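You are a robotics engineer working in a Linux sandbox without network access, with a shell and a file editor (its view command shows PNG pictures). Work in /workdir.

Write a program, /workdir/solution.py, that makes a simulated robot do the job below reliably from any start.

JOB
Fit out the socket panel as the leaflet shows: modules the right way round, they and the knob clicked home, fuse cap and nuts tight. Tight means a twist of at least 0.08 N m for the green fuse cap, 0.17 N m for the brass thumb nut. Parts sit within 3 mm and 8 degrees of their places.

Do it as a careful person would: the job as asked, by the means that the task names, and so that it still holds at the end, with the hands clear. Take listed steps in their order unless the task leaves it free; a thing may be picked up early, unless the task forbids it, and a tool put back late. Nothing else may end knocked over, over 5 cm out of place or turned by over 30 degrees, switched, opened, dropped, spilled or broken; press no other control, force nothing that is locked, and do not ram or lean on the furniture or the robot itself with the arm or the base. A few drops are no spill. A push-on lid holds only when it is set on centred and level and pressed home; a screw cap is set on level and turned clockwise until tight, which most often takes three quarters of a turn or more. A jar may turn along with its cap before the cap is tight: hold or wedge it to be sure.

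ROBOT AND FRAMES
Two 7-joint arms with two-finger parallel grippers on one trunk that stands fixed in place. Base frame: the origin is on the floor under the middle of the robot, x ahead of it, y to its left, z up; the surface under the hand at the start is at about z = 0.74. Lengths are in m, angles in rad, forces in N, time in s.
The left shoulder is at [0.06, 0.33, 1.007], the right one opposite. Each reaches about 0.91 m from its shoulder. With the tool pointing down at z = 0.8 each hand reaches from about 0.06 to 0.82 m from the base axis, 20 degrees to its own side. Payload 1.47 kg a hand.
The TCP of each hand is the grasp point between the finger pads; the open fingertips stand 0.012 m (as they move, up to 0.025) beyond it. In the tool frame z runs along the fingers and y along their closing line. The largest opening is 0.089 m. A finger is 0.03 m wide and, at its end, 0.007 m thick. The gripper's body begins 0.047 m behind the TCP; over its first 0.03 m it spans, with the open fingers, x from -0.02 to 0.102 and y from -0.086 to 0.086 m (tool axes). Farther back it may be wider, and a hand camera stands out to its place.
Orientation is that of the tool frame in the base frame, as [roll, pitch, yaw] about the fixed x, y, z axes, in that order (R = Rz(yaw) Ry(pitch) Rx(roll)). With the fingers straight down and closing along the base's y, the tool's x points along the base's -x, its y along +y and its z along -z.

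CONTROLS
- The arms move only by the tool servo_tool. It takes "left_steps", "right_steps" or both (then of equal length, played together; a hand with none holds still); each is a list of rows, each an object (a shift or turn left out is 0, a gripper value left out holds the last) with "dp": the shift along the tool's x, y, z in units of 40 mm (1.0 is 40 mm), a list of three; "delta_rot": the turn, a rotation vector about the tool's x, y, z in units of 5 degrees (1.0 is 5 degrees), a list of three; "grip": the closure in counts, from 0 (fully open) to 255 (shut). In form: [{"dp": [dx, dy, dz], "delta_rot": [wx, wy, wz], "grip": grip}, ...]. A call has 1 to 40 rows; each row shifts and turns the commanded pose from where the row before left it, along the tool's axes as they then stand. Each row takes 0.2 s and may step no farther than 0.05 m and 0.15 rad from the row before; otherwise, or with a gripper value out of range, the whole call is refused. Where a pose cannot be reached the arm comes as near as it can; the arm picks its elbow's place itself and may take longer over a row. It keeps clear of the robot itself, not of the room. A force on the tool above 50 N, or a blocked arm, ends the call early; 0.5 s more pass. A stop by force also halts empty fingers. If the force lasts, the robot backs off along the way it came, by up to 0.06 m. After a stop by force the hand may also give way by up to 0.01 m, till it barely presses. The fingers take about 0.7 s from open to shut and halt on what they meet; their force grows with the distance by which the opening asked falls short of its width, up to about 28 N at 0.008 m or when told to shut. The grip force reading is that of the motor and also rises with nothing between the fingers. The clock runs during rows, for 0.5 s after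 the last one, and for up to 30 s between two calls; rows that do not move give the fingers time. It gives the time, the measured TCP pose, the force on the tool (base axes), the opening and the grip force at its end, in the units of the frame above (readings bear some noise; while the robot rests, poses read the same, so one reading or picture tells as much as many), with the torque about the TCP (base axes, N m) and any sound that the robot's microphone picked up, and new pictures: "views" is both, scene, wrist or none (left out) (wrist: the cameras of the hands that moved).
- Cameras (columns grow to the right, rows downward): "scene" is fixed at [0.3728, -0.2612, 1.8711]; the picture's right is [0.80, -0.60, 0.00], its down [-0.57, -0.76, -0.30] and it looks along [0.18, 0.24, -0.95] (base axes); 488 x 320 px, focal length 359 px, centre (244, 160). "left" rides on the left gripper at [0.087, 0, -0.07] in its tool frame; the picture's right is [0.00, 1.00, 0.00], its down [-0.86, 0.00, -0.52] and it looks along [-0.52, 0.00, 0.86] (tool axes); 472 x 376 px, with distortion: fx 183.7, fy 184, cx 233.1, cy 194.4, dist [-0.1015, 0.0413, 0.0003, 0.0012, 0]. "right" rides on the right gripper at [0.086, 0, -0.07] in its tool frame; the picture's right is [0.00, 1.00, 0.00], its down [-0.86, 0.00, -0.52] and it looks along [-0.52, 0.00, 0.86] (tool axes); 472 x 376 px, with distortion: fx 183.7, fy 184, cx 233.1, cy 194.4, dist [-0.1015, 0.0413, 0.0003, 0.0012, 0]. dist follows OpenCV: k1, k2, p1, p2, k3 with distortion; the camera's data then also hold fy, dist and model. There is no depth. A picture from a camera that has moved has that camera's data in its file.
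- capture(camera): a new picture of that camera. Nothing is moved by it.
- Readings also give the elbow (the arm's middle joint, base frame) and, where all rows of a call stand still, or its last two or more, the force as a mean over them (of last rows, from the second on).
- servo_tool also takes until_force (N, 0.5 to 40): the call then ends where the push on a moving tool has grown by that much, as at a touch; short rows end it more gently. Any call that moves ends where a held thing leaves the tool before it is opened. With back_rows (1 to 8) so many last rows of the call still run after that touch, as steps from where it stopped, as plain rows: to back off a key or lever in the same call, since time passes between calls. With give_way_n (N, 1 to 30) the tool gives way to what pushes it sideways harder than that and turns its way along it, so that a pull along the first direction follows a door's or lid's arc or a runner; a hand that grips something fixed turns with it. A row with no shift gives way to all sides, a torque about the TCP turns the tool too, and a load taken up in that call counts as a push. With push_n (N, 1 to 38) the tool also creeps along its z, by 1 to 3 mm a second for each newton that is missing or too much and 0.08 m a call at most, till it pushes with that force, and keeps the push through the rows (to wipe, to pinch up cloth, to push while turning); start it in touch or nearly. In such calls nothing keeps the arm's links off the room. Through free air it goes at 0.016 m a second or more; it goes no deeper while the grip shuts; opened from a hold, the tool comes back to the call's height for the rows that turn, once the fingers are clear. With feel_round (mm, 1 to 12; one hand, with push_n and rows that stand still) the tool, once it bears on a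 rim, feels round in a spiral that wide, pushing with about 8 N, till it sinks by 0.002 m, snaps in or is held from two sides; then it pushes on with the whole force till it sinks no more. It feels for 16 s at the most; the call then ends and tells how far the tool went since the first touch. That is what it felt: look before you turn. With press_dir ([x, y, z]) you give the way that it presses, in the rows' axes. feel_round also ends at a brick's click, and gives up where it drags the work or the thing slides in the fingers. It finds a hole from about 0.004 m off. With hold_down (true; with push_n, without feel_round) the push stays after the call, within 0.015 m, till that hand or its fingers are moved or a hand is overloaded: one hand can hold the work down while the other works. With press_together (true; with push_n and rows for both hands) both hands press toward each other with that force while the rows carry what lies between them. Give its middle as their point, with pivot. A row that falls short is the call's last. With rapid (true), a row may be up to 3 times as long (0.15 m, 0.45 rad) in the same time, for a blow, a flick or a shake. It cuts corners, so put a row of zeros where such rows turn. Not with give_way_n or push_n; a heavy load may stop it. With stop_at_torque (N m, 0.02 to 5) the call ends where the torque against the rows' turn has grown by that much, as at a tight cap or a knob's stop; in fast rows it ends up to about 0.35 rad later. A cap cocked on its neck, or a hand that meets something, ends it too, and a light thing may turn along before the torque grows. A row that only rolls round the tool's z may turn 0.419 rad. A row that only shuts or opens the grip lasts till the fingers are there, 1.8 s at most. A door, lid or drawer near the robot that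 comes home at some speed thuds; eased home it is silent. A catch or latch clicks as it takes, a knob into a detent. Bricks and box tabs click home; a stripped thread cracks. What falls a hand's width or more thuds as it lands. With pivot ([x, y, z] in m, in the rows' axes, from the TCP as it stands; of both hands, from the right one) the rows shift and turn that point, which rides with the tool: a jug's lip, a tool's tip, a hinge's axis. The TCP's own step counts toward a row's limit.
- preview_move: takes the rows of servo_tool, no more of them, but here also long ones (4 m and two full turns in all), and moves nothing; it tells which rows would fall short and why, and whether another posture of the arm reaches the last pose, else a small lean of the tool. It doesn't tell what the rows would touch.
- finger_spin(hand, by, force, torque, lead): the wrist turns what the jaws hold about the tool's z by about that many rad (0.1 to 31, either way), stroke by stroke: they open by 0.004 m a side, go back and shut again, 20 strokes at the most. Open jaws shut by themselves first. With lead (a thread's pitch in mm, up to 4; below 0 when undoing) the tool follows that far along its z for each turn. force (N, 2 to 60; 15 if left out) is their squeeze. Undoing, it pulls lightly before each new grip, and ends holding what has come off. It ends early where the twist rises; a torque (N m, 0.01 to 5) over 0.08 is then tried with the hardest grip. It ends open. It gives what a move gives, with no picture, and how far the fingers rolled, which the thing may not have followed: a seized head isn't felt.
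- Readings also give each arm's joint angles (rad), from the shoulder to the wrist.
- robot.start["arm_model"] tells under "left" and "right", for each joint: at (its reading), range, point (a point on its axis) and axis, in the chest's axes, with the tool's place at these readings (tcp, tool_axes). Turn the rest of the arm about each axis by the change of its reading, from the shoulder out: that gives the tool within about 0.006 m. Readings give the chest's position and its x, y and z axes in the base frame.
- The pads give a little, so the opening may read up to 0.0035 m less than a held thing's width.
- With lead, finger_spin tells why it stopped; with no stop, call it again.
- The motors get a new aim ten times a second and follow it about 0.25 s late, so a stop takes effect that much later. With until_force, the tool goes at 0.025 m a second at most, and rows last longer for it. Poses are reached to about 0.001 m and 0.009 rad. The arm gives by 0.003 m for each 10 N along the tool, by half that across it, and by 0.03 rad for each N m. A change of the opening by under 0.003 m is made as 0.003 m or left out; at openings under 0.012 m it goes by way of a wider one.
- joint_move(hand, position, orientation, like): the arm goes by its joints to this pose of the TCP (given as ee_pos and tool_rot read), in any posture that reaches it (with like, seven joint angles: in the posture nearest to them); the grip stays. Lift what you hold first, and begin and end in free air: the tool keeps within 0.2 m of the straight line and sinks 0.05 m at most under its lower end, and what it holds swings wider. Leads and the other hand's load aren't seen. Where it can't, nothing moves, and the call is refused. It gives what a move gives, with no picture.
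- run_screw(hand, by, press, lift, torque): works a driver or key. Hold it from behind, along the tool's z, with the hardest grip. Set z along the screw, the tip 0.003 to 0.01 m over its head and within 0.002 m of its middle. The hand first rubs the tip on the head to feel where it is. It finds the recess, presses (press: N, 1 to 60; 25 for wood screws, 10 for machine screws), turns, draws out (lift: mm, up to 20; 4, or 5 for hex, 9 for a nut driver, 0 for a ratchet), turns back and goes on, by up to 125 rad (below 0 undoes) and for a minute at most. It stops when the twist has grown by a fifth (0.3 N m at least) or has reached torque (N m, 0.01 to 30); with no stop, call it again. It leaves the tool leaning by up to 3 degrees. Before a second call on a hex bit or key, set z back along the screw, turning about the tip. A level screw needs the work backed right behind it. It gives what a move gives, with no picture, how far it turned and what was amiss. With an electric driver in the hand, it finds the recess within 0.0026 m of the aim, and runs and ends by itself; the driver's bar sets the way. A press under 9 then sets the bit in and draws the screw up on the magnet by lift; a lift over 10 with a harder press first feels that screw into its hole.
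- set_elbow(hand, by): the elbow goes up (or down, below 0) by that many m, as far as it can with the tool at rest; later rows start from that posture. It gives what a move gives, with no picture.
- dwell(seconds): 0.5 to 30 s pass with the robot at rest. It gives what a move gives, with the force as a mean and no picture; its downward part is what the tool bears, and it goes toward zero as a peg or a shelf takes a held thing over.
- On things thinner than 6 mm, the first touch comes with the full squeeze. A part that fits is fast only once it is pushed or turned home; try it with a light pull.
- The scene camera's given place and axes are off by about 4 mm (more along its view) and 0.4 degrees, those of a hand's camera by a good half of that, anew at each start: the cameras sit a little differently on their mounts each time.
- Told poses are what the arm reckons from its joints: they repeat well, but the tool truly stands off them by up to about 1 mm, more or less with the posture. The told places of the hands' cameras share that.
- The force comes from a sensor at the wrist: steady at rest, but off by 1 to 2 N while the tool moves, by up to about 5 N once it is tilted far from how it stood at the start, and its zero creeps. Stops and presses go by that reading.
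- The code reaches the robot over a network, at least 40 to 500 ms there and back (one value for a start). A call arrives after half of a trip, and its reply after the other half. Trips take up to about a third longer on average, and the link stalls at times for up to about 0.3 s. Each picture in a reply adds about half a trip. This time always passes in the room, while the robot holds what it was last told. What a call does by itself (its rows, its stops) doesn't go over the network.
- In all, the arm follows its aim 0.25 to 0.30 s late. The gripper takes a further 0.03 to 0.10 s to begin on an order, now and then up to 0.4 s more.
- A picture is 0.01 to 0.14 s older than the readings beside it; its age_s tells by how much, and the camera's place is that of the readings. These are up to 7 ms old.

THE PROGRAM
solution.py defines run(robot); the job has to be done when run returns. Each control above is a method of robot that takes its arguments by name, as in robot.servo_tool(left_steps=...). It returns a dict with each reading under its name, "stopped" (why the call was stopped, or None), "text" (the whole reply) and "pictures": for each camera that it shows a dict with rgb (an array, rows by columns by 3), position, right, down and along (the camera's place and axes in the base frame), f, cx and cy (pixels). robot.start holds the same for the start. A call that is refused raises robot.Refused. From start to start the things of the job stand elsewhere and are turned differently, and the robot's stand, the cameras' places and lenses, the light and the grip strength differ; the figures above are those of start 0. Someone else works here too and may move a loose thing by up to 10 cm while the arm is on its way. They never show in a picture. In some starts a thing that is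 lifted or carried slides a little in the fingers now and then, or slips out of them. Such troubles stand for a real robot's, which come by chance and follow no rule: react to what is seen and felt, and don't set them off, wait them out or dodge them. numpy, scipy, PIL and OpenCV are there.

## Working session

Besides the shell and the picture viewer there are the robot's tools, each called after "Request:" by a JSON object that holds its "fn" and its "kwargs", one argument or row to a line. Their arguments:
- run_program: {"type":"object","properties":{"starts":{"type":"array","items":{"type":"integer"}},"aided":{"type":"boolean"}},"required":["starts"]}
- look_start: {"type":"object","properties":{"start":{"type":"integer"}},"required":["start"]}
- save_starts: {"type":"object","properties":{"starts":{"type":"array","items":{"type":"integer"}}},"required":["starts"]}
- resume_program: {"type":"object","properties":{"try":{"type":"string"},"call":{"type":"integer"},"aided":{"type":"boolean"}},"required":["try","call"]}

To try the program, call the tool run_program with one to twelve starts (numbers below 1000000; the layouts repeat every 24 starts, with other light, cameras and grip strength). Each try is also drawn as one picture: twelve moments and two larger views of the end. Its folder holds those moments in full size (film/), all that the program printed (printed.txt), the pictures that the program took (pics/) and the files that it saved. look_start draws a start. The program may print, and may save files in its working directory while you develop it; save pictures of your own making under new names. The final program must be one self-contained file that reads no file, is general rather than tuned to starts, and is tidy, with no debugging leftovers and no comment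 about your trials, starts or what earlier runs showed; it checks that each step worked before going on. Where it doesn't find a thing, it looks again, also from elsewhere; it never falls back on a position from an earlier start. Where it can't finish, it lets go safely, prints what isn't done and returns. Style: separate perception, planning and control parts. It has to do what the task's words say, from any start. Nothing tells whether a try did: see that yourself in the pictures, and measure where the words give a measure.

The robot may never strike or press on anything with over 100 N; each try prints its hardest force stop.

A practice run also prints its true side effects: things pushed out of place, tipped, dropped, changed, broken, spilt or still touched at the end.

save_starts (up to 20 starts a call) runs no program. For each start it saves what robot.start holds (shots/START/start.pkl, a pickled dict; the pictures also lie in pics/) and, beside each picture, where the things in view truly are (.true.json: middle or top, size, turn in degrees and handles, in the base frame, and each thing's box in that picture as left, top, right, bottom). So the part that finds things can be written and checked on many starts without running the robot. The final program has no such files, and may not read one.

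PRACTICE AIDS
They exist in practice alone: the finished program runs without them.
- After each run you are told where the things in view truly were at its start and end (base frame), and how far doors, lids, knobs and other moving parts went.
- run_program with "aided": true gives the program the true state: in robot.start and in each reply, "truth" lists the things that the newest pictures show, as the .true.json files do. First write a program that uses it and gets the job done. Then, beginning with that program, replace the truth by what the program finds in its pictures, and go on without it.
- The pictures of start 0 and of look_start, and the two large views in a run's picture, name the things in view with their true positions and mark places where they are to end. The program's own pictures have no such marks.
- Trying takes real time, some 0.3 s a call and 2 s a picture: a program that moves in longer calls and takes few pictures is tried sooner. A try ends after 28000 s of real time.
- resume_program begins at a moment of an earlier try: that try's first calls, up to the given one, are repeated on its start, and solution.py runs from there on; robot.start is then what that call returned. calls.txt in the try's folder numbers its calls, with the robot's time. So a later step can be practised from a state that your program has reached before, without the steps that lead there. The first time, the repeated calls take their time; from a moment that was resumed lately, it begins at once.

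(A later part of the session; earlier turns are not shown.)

Request:
{"fn": "run_program", "kwargs": {
  "starts": [168,169,170,171,172,173,174,175]
}}

```text
start 168: the program ran to its end; ended at 1014 s after 604 calls; force stops 0; side effects: none; picture: runs/048_start168/film.png
truly, at the start (base frame, m): white cartridge fuse middle [0.719, 0.272, 0.76], turned 122.0 degrees; narrow cover plate middle [0.682, -0.01, 0.756], turned -90.0 degrees; wide cover plate middle [0.762, -0.01, 0.756], turned -90.0 degrees; white socket module middle [0.443, -0.286, 0.756], turned -91.0 degrees; white socket module middle [0.586, -0.395, 0.756], turned -94.0 degrees; white socket module middle [0.613, -0.328, 0.756], turned -126.0 degrees; grey charger module middle [0.624, -0.466, 0.756], turned -134.0 degrees; blue timer module middle [0.685, -0.307, 0.761], turned -82.0 degrees; white switch module middle [0.454, 0.239, 0.757], turned -102.0 degrees; white switch module middle [0.532, 0.363, 0.751], turned 172.0 degrees; white switch module middle [0.584, 0.215, 0.751], turned 62.0 degrees; white switch module middle [0.61, 0.349, 0.751], turned 48.0 degrees; red switch module middle [0.637, 0.28, 0.757], turned -94.0 degrees; amber pilot light middle [0.388, 0.081, 0.749], turned 170.0 degrees; black timer knob middle [0.685, -0.397, 0.748], turned 81.0 degrees; green fuse cap middle [0.765, 0.337, 0.754], turned 122.0 degrees
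truly, at the end (base frame, m): narrow cover plate middle [0.682, -0.01, 0.756], turned -90.0 degrees; wide cover plate middle [0.762, -0.01, 0.756], turned -90.0 degrees; white socket module middle [0.596, -0.001, 0.77], turned -90.0 degrees; white socket module middle [0.596, -0.115, 0.77], turned -90.0 degrees; white socket module middle [0.596, -0.058, 0.771], turned -90.0 degrees; grey charger module middle [0.596, -0.172, 0.77], turned -90.0 degrees; blue timer module middle [0.596, 0.056, 0.775], turned -90.0 degrees; white switch module middle [0.529, -0.172, 0.772], turned -90.0 degrees; white switch module middle [0.529, -0.115, 0.772], turned -90.0 degrees; red switch module middle [0.637, 0.28, 0.757], turned -94.0 degrees; amber pilot light middle [0.388, 0.081, 0.749], turned 170.0 degrees; black timer knob middle [0.685, -0.397, 0.748], turned 81.0 degrees; green fuse cap middle [0.765, 0.337, 0.754], turned 122.0 degrees; brass thumb nut middle [0.779, -0.283, 0.746], turned 20.0 degrees; brass thumb nut middle [0.89, -0.338, 0.746], turned 121.0 degrees; blue mesh sleeve middle [0.595, 0.455, 0.773], turned -90.0 degrees
Trying again: the right arm was stopped (right hand): the held thing left the tool.
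Trying again: the white switch is not where it was.
Trying again: the left arm refused a move: it found no way there; nothing moved.
Trying again: the white switch has been moved.
Trying again: the white switch has been moved.
Trying again: the white switch has been moved.
Trying again: the white switch has been moved.
Trying again: the left arm refused a move: it found no way there; nothing moved.
Trying again: the left arm refused a move: it found no way there; nothing moved.
Trying again: the left arm refused a move: it found no way there; nothing moved.
Trying again: the left arm refused a move: it found no way there; nothing moved.
Trying again: the left arm refused a move: it found no way there; nothing moved.
Trying again: there is no clear way for the left arm.
Trying again: there is no clear way for the left arm.
Trying again: there is no clear way for the left arm.
Trying again: there is no clear way for the left arm.
Trying again: there is no clear way for the left arm.
Trying again: there is no clear way for the left arm.
Trying again: there is no clear way for the left arm.
Trying again: there is no clear way for the left arm.
Trying again: there is no clear way for the left arm.
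Trying again: there is no clear way for the left arm.
Trying again: there is no clear way for the left arm.
Trying again: there is no clear way for the left arm.
Trying again: there is no clear way for the left arm.
Stopping: the white switch at 28 mm in the narrow row could not be fitted.
Not fitted: white switch, pilot light, red switch, timer knob, fuse, fuse cap, narrow plate, wide plate, thumb nut, thumb nut, thumb nut, thumb nut.

start 169: the program ran to its end; ended at 1663 s after 926 calls; force stops 0; side effects: none; picture: runs/048_start169/film.png
truly, at the start (base frame, m): white cartridge fuse middle [0.767, 0.285, 0.76], turned 85.0 degrees; narrow cover plate middle [0.7, -0.03, 0.756], turned -90.0 degrees; wide cover plate middle [0.78, -0.03, 0.756], turned -90.0 degrees; white socket module middle [0.48, -0.328, 0.756], turned -71.0 degrees; white socket module middle [0.54, -0.409, 0.756], turned -101.0 degrees; white socket module middle [0.613, -0.317, 0.756], turned -90.0 degrees; grey charger module middle [0.544, -0.511, 0.756], turned -131.0 degrees; blue timer module middle [0.621, -0.383, 0.761], turned -109.0 degrees; white switch module middle [0.509, 0.284, 0.757], turned -66.0 degrees; white switch module middle [0.584, 0.382, 0.751], turned -106.0 degrees; white switch module middle [0.602, 0.227, 0.751], turned 45.0 degrees; white switch module middle [0.648, 0.343, 0.757], turned -74.0 degrees; red switch module middle [0.668, 0.213, 0.751], turned -172.0 degrees; amber pilot light middle [0.649, 0.037, 0.749], turned -135.0 degrees; black timer knob middle [0.621, -0.443, 0.748], turned 95.0 degrees; green fuse cap middle [0.626, 0.291, 0.754], turned -22.0 degrees
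truly, at the end (base frame, m): narrow cover plate middle [0.529, -0.029, 0.774], turned -90.0 degrees; wide cover plate middle [0.596, -0.03, 0.774], turned -90.0 degrees; white socket module middle [0.596, -0.002, 0.77], turned -90.0 degrees; white socket module middle [0.596, -0.116, 0.77], turned -90.0 degrees; white socket module middle [0.596, -0.059, 0.77], turned -90.0 degrees; grey charger module middle [0.596, -0.173, 0.77], turned -90.0 degrees; blue timer module middle [0.596, 0.056, 0.775], turned -90.0 degrees; white switch module middle [0.529, -0.116, 0.772], turned -90.0 degrees; white switch module middle [0.529, -0.002, 0.772], turned -90.0 degrees; white switch module middle [0.529, -0.173, 0.772], turned -90.0 degrees; white switch module middle [0.529, -0.059, 0.772], turned -90.0 degrees; red switch module middle [0.529, 0.112, 0.771], turned -90.0 degrees; amber pilot light middle [0.529, 0.055, 0.772], turned -60.0 degrees; black timer knob middle [0.596, 0.056, 0.795], turned 138.0 degrees; green fuse cap middle [0.596, 0.113, 0.793], turned -31.0 degrees; brass thumb nut middle [0.596, -0.22, 0.784], turned 132.0 degrees
Trying again: the right arm was stopped (right hand): the held thing left the tool.
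Trying again: the left arm was stopped (left hand): the held thing left the tool.
The panel is fitted out.

start 170: the program ran to its end; ended at 1474 s after 837 calls; force stops 0; side effects: none; picture: runs/048_start170/film.png
truly, at the start (base frame, m): white cartridge fuse middle [0.715, 0.233, 0.76], turned 111.0 degrees; narrow cover plate middle [0.7, -0.08, 0.756], turned -90.0 degrees; wide cover plate middle [0.78, -0.08, 0.756], turned -90.0 degrees; white socket module middle [0.412, -0.363, 0.756], turned -85.0 degrees; white socket module middle [0.511, -0.346, 0.756], turned -93.0 degrees; white socket module middle [0.602, -0.387, 0.756], turned -57.0 degrees; grey charger module middle [0.604, -0.492, 0.756], turned 145.0 degrees; blue timer module middle [0.671, -0.395, 0.761], turned -95.0 degrees; white switch module middle [0.466, 0.2, 0.757], turned -127.0 degrees; white switch module middle [0.48, 0.306, 0.751], turned 81.0 degrees; white switch module middle [0.537, 0.192, 0.751], turned 48.0 degrees; white switch module middle [0.683, 0.297, 0.751], turned 69.0 degrees; red switch module middle [0.642, 0.195, 0.751], turned 48.0 degrees; amber pilot light middle [0.42, 0.302, 0.749], turned -114.0 degrees; black timer knob middle [0.725, -0.496, 0.748], turned -1.0 degrees; green fuse cap middle [0.86, 0.179, 0.754], turned -61.0 degrees
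truly, at the end (base frame, m): narrow cover plate middle [0.529, -0.08, 0.774], turned -90.0 degrees; wide cover plate middle [0.596, -0.08, 0.774], turned -90.0 degrees; white socket module middle [0.596, -0.108, 0.77], turned -90.0 degrees; white socket module middle [0.596, -0.051, 0.77], turned -90.0 degrees; white socket module middle [0.596, -0.165, 0.77], turned -90.0 degrees; grey charger module middle [0.596, -0.222, 0.77], turned -90.0 degrees; blue timer module middle [0.596, 0.006, 0.775], turned -90.0 degrees; white switch module middle [0.529, -0.222, 0.772], turned -90.0 degrees; white switch module middle [0.529, -0.108, 0.771], turned -90.0 degrees; white switch module middle [0.529, -0.165, 0.771], turned -90.0 degrees; white switch module middle [0.529, -0.051, 0.771], turned -90.0 degrees; red switch module middle [0.529, 0.063, 0.771], turned -90.0 degrees; amber pilot light middle [0.529, 0.006, 0.771], turned 75.0 degrees; black timer knob middle [0.596, 0.006, 0.795], turned -15.0 degrees; green fuse cap middle [0.596, 0.063, 0.793], turned -131.0 degrees; brass thumb nut middle [0.529, -0.27, 0.784], turned 94.0 degrees
Trying again: the right arm was stopped (right hand): the held thing left the tool.
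The panel is fitted out.

start 171: the program ran to its end; ended at 2118 s after 1194 calls; force stops 0; side effects: none; picture: runs/048_start171/film.png
truly, at the start (base frame, m): narrow cover plate middle [0.695, 0.105, 0.756], turned -88.0 degrees; wide cover plate middle [0.775, 0.108, 0.756], turned -88.0 degrees; white socket module middle [0.507, -0.144, 0.756], turned -55.0 degrees; white socket module middle [0.454, -0.247, 0.756], turned -128.0 degrees; white socket module middle [0.599, -0.161, 0.756], turned 80.0 degrees; grey charger module middle [0.622, -0.246, 0.756], turned 148.0 degrees; blue timer module middle [0.69, -0.151, 0.761], turned -53.0 degrees; white switch module middle [0.456, 0.296, 0.757], turned -61.0 degrees; white switch module middle [0.474, 0.391, 0.757], turned -57.0 degrees; white switch module middle [0.577, 0.404, 0.757], turned -92.0 degrees; white switch module middle [0.521, 0.463, 0.757], turned -78.0 degrees; red switch module middle [0.643, 0.379, 0.757], turned -98.0 degrees; amber pilot light middle [0.516, 0.343, 0.749], turned -21.0 degrees; black timer knob middle [0.672, -0.357, 0.748], turned -67.0 degrees; green fuse cap middle [0.771, 0.465, 0.754], turned -35.0 degrees; brass thumb nut middle [0.775, -0.157, 0.746], turned 74.0 degrees
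truly, at the end (base frame, m): narrow cover plate middle [0.529, 0.12, 0.774], turned -90.0 degrees; wide cover plate middle [0.595, 0.12, 0.774], turned -90.0 degrees; white socket module middle [0.596, 0.149, 0.77], turned -90.0 degrees; white socket module middle [0.596, 0.092, 0.77], turned -90.0 degrees; white socket module middle [0.596, 0.034, 0.77], turned -90.0 degrees; grey charger module middle [0.596, -0.023, 0.77], turned -91.0 degrees; blue timer module middle [0.596, 0.205, 0.775], turned -90.0 degrees; white switch module middle [0.529, -0.022, 0.771], turned -90.0 degrees; white switch module middle [0.529, 0.035, 0.771], turned -90.0 degrees; white switch module middle [0.529, 0.092, 0.771], turned -90.0 degrees; white switch module middle [0.529, 0.149, 0.771], turned -90.0 degrees; red switch module middle [0.529, 0.262, 0.771], turned -90.0 degrees; amber pilot light middle [0.529, 0.206, 0.771], turned -142.0 degrees; black timer knob middle [0.596, 0.205, 0.795], turned 8.0 degrees; green fuse cap middle [0.596, 0.262, 0.793], turned -41.0 degrees; brass thumb nut middle [0.529, -0.07, 0.784], turned 67.0 degrees
Trying again: the left arm was stopped (left hand): the held thing left the tool.
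Trying again: the left arm was stopped (left hand): the held thing left the tool.
Trying again: the left arm was stopped (left hand): the held thing left the tool.
Trying again: the left arm was stopped in row 1 (left hand): the held thing left the tool.
Trying again: the left arm was stopped (left hand): the held thing left the tool.
Trying again: the left arm was stopped (left hand): the held thing left the tool.
Trying again: the thumb nut is not where it was.
Trying again: the right arm was stopped (right hand): the held thing left the tool.
Trying again: the left arm was stopped (left hand): the held thing left the tool.
The panel is fitted out.

start 172: the program ran to its end; ended at 1722 s after 902 calls; force stops 0; side effects: none; picture: runs/048_start172/film.png
truly, at the start (base frame, m): white cartridge fuse middle [0.716, 0.175, 0.76], turned 93.0 degrees; narrow cover plate middle [0.684, -0.076, 0.756], turned -89.0 degrees; wide cover plate middle [0.764, -0.075, 0.756], turned -89.0 degrees; white socket module middle [0.521, -0.377, 0.756], turned -112.0 degrees; white socket module middle [0.434, -0.34, 0.756], turned -4.0 degrees; white socket module middle [0.588, -0.384, 0.756], turned -90.0 degrees; grey charger module middle [0.568, -0.537, 0.756], turned -9.0 degrees; blue timer module middle [0.67, -0.389, 0.761], turned -89.0 degrees; white switch module middle [0.401, 0.067, 0.757], turned -113.0 degrees; white switch module middle [0.428, 0.125, 0.757], turned -55.0 degrees; white switch module middle [0.499, 0.224, 0.751], turned -134.0 degrees; white switch module middle [0.518, 0.284, 0.757], turned -91.0 degrees; red switch module middle [0.643, 0.182, 0.751], turned -29.0 degrees; amber pilot light middle [0.782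, 0.2, 0.749], turned -2.0 degrees; black timer knob middle [0.66, -0.48, 0.748], turned -65.0 degrees; green fuse cap middle [0.765, 0.272, 0.754], turned -169.0 degrees
truly, at the end (base frame, m): narrow cover plate middle [0.529, -0.08, 0.774], turned -90.0 degrees; wide cover plate middle [0.597, -0.079, 0.774], turned -90.0 degrees; white socket module middle [0.596, -0.108, 0.77], turned -90.0 degrees; white socket module middle [0.596, -0.051, 0.77], turned -90.0 degrees; white socket module middle [0.596, -0.165, 0.77], turned -90.0 degrees; grey charger module middle [0.596, -0.222, 0.77], turned -91.0 degrees; blue timer module middle [0.596, 0.006, 0.775], turned -90.0 degrees; white switch module middle [0.529, -0.222, 0.771], turned -90.0 degrees; white switch module middle [0.529, -0.165, 0.771], turned -89.0 degrees; white switch module middle [0.529, -0.108, 0.771], turned -90.0 degrees; white switch module middle [0.529, -0.051, 0.771], turned -90.0 degrees; red switch module middle [0.529, 0.063, 0.771], turned -90.0 degrees; amber pilot light middle [0.529, 0.006, 0.771], turned -72.0 degrees; black timer knob middle [0.596, 0.006, 0.795], turned -18.0 degrees; green fuse cap middle [0.596, 0.063, 0.793], turned 169.0 degrees; brass thumb nut middle [0.529, -0.27, 0.784], turned 36.0 degrees
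Trying again: the right arm was stopped (right hand): the held thing left the tool.
Trying again: the right arm was stopped in row 1 (right hand): the held thing left the tool.
Trying again: the right arm was stopped (right hand): the held thing left the tool.
The panel is fitted out.

start 173: the program ran to its end; ended at 1678 s after 966 calls; force stops 0; side effects: none; picture: runs/048_start173/film.png
truly, at the start (base frame, m): white cartridge fuse middle [0.769, 0.29, 0.76], turned 74.0 degrees; narrow cover plate middle [0.707, 0.022, 0.756], turned -87.0 degrees; wide cover plate middle [0.787, 0.026, 0.756], turned -87.0 degrees; white socket module middle [0.549, -0.291, 0.756], turned -103.0 degrees; white socket module middle [0.437, -0.413, 0.756], turned -31.0 degrees; white socket module middle [0.621, -0.252, 0.756], turned -180.0 degrees; grey charger module middle [0.694, -0.441, 0.756], turned 176.0 degrees; blue timer module middle [0.688, -0.239, 0.761], turned -147.0 degrees; white switch module middle [0.425, 0.228, 0.757], turned -88.0 degrees; white switch module middle [0.518, 0.4, 0.751], turned -109.0 degrees; white switch module middle [0.575, 0.298, 0.757], turned -65.0 degrees; white switch module middle [0.491, 0.284, 0.751], turned -102.0 degrees; red switch module middle [0.696, 0.323, 0.757], turned -110.0 degrees; amber pilot light middle [0.878, 0.324, 0.749], turned -122.0 degrees; black timer knob middle [0.559, -0.376, 0.748], turned 83.0 degrees; green fuse cap middle [0.918, 0.372, 0.754], turned 175.0 degrees
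truly, at the end (base frame, m): narrow cover plate middle [0.529, 0.02, 0.774], turned -90.0 degrees; wide cover plate middle [0.596, 0.021, 0.774], turned -90.0 degrees; white socket module middle [0.596, 0.049, 0.77], turned -90.0 degrees; white socket module middle [0.596, -0.065, 0.77], turned -90.0 degrees; white socket module middle [0.596, -0.008, 0.77], turned -90.0 degrees; grey charger module middle [0.596, -0.122, 0.77], turned -90.0 degrees; blue timer module middle [0.596, 0.106, 0.775], turned -90.0 degrees; white switch module middle [0.529, -0.122, 0.771], turned -90.0 degrees; white switch module middle [0.529, 0.049, 0.771], turned -90.0 degrees; white switch module middle [0.529, -0.008, 0.771], turned -90.0 degrees; white switch module middle [0.529, -0.065, 0.771], turned -91.0 degrees; red switch module middle [0.529, 0.163, 0.771], turned -90.0 degrees; amber pilot light middle [0.529, 0.106, 0.771], turned -46.0 degrees; black timer knob middle [0.596, 0.106, 0.795], turned 129.0 degrees; green fuse cap middle [0.596, 0.163, 0.793], turned 86.0 degrees; brass thumb nut middle [0.529, -0.17, 0.784], turned 90.0 degrees
Trying again: the right arm was stopped (right hand): the held thing left the tool.
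Trying again: the right arm was stopped in row 1 (right hand): the held thing left the tool.
Trying again: the right arm was stopped (right hand): the held thing left the tool.
The panel is fitted out.

start 174: the program ran to its end; ended at 1728 s after 853 calls; force stops 0; side effects: none; picture: runs/048_start174/film.png
truly, at the start (base frame, m): narrow cover plate middle [0.707, 0.025, 0.756], turned -95.0 degrees; wide cover plate middle [0.787, 0.017, 0.756], turned -95.0 degrees; white socket module middle [0.509, -0.241, 0.756], turned -102.0 degrees; white socket module middle [0.397, -0.272, 0.756], turned -92.0 degrees; white socket module middle [0.581, -0.297, 0.756], turned -114.0 degrees; grey charger module middle [0.591, -0.406, 0.756], turned 95.0 degrees; blue timer module middle [0.669, -0.226, 0.761], turned -76.0 degrees; white switch module middle [0.406, 0.242, 0.757], turned -68.0 degrees; white switch module middle [0.418, 0.444, 0.751], turned -102.0 degrees; white switch module middle [0.52, 0.323, 0.757], turned -86.0 degrees; white switch module middle [0.622, 0.389, 0.757], turned -101.0 degrees; red switch module middle [0.729, 0.298, 0.751], turned 133.0 degrees; amber pilot light middle [0.466, 0.185, 0.749], turned -100.0 degrees; black timer knob middle [0.781, -0.339, 0.748], turned 118.0 degrees; green fuse cap middle [0.719, 0.415, 0.754], turned 67.0 degrees; brass thumb nut middle [0.681, -0.294, 0.746], turned 123.0 degrees
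truly, at the end (base frame, m): narrow cover plate middle [0.529, 0.02, 0.774], turned -90.0 degrees; wide cover plate middle [0.596, 0.021, 0.774], turned -90.0 degrees; white socket module middle [0.596, 0.049, 0.77], turned -90.0 degrees; white socket module middle [0.596, -0.008, 0.77], turned -90.0 degrees; white socket module middle [0.596, -0.065, 0.77], turned -91.0 degrees; grey charger module middle [0.596, -0.122, 0.77], turned -90.0 degrees; blue timer module middle [0.596, 0.106, 0.775], turned -90.0 degrees; white switch module middle [0.529, -0.122, 0.771], turned -90.0 degrees; white switch module middle [0.529, -0.008, 0.771], turned -90.0 degrees; white switch module middle [0.529, -0.065, 0.771], turned -91.0 degrees; white switch module middle [0.529, 0.049, 0.771], turned -90.0 degrees; red switch module middle [0.529, 0.163, 0.771], turned -90.0 degrees; amber pilot light middle [0.529, 0.106, 0.771], turned 107.0 degrees; black timer knob middle [0.595, 0.106, 0.796], turned 178.0 degrees; green fuse cap middle [0.596, 0.163, 0.793], turned 88.0 degrees; brass thumb nut middle [0.529, -0.17, 0.784], turned 130.0 degrees
Trying again: the left arm was stopped in row 2 (left hand): the held thing left the tool.
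The panel is fitted out.

start 175: the program ran to its end; ended at 1775 s after 983 calls; force stops 0; side effects: none; picture: runs/048_start175/film.png
truly, at the start (base frame, m): narrow cover plate middle [0.687, 0.012, 0.756], turned -88.0 degrees; wide cover plate middle [0.767, 0.015, 0.756], turned -88.0 degrees; white socket module middle [0.448, -0.202, 0.756], turned -114.0 degrees; white socket module middle [0.498, -0.376, 0.756], turned -92.0 degrees; white socket module middle [0.609, -0.268, 0.756], turned -119.0 degrees; grey charger module middle [0.644, -0.425, 0.756], turned -51.0 degrees; blue timer module middle [0.692, -0.257, 0.761], turned -95.0 degrees; white switch module middle [0.48, 0.267, 0.757], turned -85.0 degrees; white switch module middle [0.428, 0.382, 0.751], turned -64.0 degrees; white switch module middle [0.541, 0.291, 0.751], turned 60.0 degrees; white switch module middle [0.536, 0.365, 0.757], turned -125.0 degrees; red switch module middle [0.711, 0.268, 0.751], turned -31.0 degrees; amber pilot light middle [0.446, 0.187, 0.749], turned 150.0 degrees; black timer knob middle [0.759, -0.357, 0.748], turned 139.0 degrees; green fuse cap middle [0.703, 0.399, 0.754], turned 104.0 degrees; brass thumb nut middle [0.777, -0.242, 0.746], turned 67.0 degrees
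truly, at the end (base frame, m): narrow cover plate middle [0.529, 0.021, 0.774], turned -90.0 degrees; wide cover plate middle [0.596, 0.021, 0.774], turned -90.0 degrees; white socket module middle [0.596, 0.049, 0.77], turned -90.0 degrees; white socket module middle [0.596, -0.065, 0.77], turned -90.0 degrees; white socket module middle [0.596, -0.008, 0.77], turned -90.0 degrees; grey charger module middle [0.596, -0.122, 0.77], turned -90.0 degrees; blue timer module middle [0.596, 0.106, 0.775], turned -90.0 degrees; white switch module middle [0.529, -0.122, 0.771], turned -90.0 degrees; white switch module middle [0.529, -0.008, 0.771], turned -90.0 degrees; white switch module middle [0.529, -0.065, 0.771], turned -90.0 degrees; white switch module middle [0.529, 0.049, 0.771], turned -90.0 degrees; red switch module middle [0.529, 0.163, 0.771], turned -90.0 degrees; amber pilot light middle [0.529, 0.106, 0.771], turned -46.0 degrees; black timer knob middle [0.596, 0.106, 0.795], turned -178.0 degrees; green fuse cap middle [0.596, 0.163, 0.793], turned 36.0 degrees; brass thumb nut middle [0.529, -0.17, 0.784], turned 72.0 degrees
Trying again: the socket is not where it was.
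Trying again: the left arm was stopped (left hand): the held thing left the tool.
Trying again: the right arm was stopped (right hand): the held thing left the tool.
The panel is fitted out.
```

```bash
cd /workdir && ls runs/048_start168 && cat runs/048_start168/printed.txt | head -60 && wc -l runs/048_start168/calls.txt && wc -l src/*.py
```

```text
calls.txt
film
film.png
pics
printed.txt
solution.py
Trying again: the right arm was stopped (right hand): the held thing left the tool.
Trying again: the white switch is not where it was.
Trying again: the left arm refused a move: it found no way there; nothing moved.
Trying again: the white switch has been moved.
Trying again: the white switch has been moved.
Trying again: the white switch has been moved.
Trying again: the white switch has been moved.
Trying again: the left arm refused a move: it found no way there; nothing moved.
Trying again: the left arm refused a move: it found no way there; nothing moved.
Trying again: the left arm refused a move: it found no way there; nothing moved.
Trying again: the left arm refused a move: it found no way there; nothing moved.
Trying again: the left arm refused a move: it found no way there; nothing moved.
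Trying again: there is no clear way for the left arm.
Trying again: there is no clear way for the left arm.
Trying again: there is no clear way for the left arm.
Trying again: there is no clear way for the left arm.
Trying again: there is no clear way for the left arm.
Trying again: there is no clear way for the left arm.
Trying again: there is no clear way for the left arm.
Trying again: there is no clear way for the left arm.
Trying again: there is no clear way for the left arm.
Trying again: there is no clear way for the left arm.
Trying again: there is no clear way for the left arm.
Trying again: there is no clear way for the left arm.
Trying again: there is no clear way for the left arm.
Stopping: the white switch at 28 mm in the narrow row could not be fitted.
Not fitted: white switch, pilot light, red switch, timer knob, fuse, fuse cap, narrow plate, wide plate, thumb nut, thumb nut, thumb nut, thumb nut.
586 runs/048_start168/calls.txt
   196 src/10_head.py
   145 src/15_things.py
    40 src/17_hand.py
   227 src/20_view.py
    92 src/25_panel.py
   409 src/27_parts.py
   155 src/29_bench.py
   490 src/30_plan.py
   166 src/40_control.py
   493 src/50_job.py
  2413 total
```

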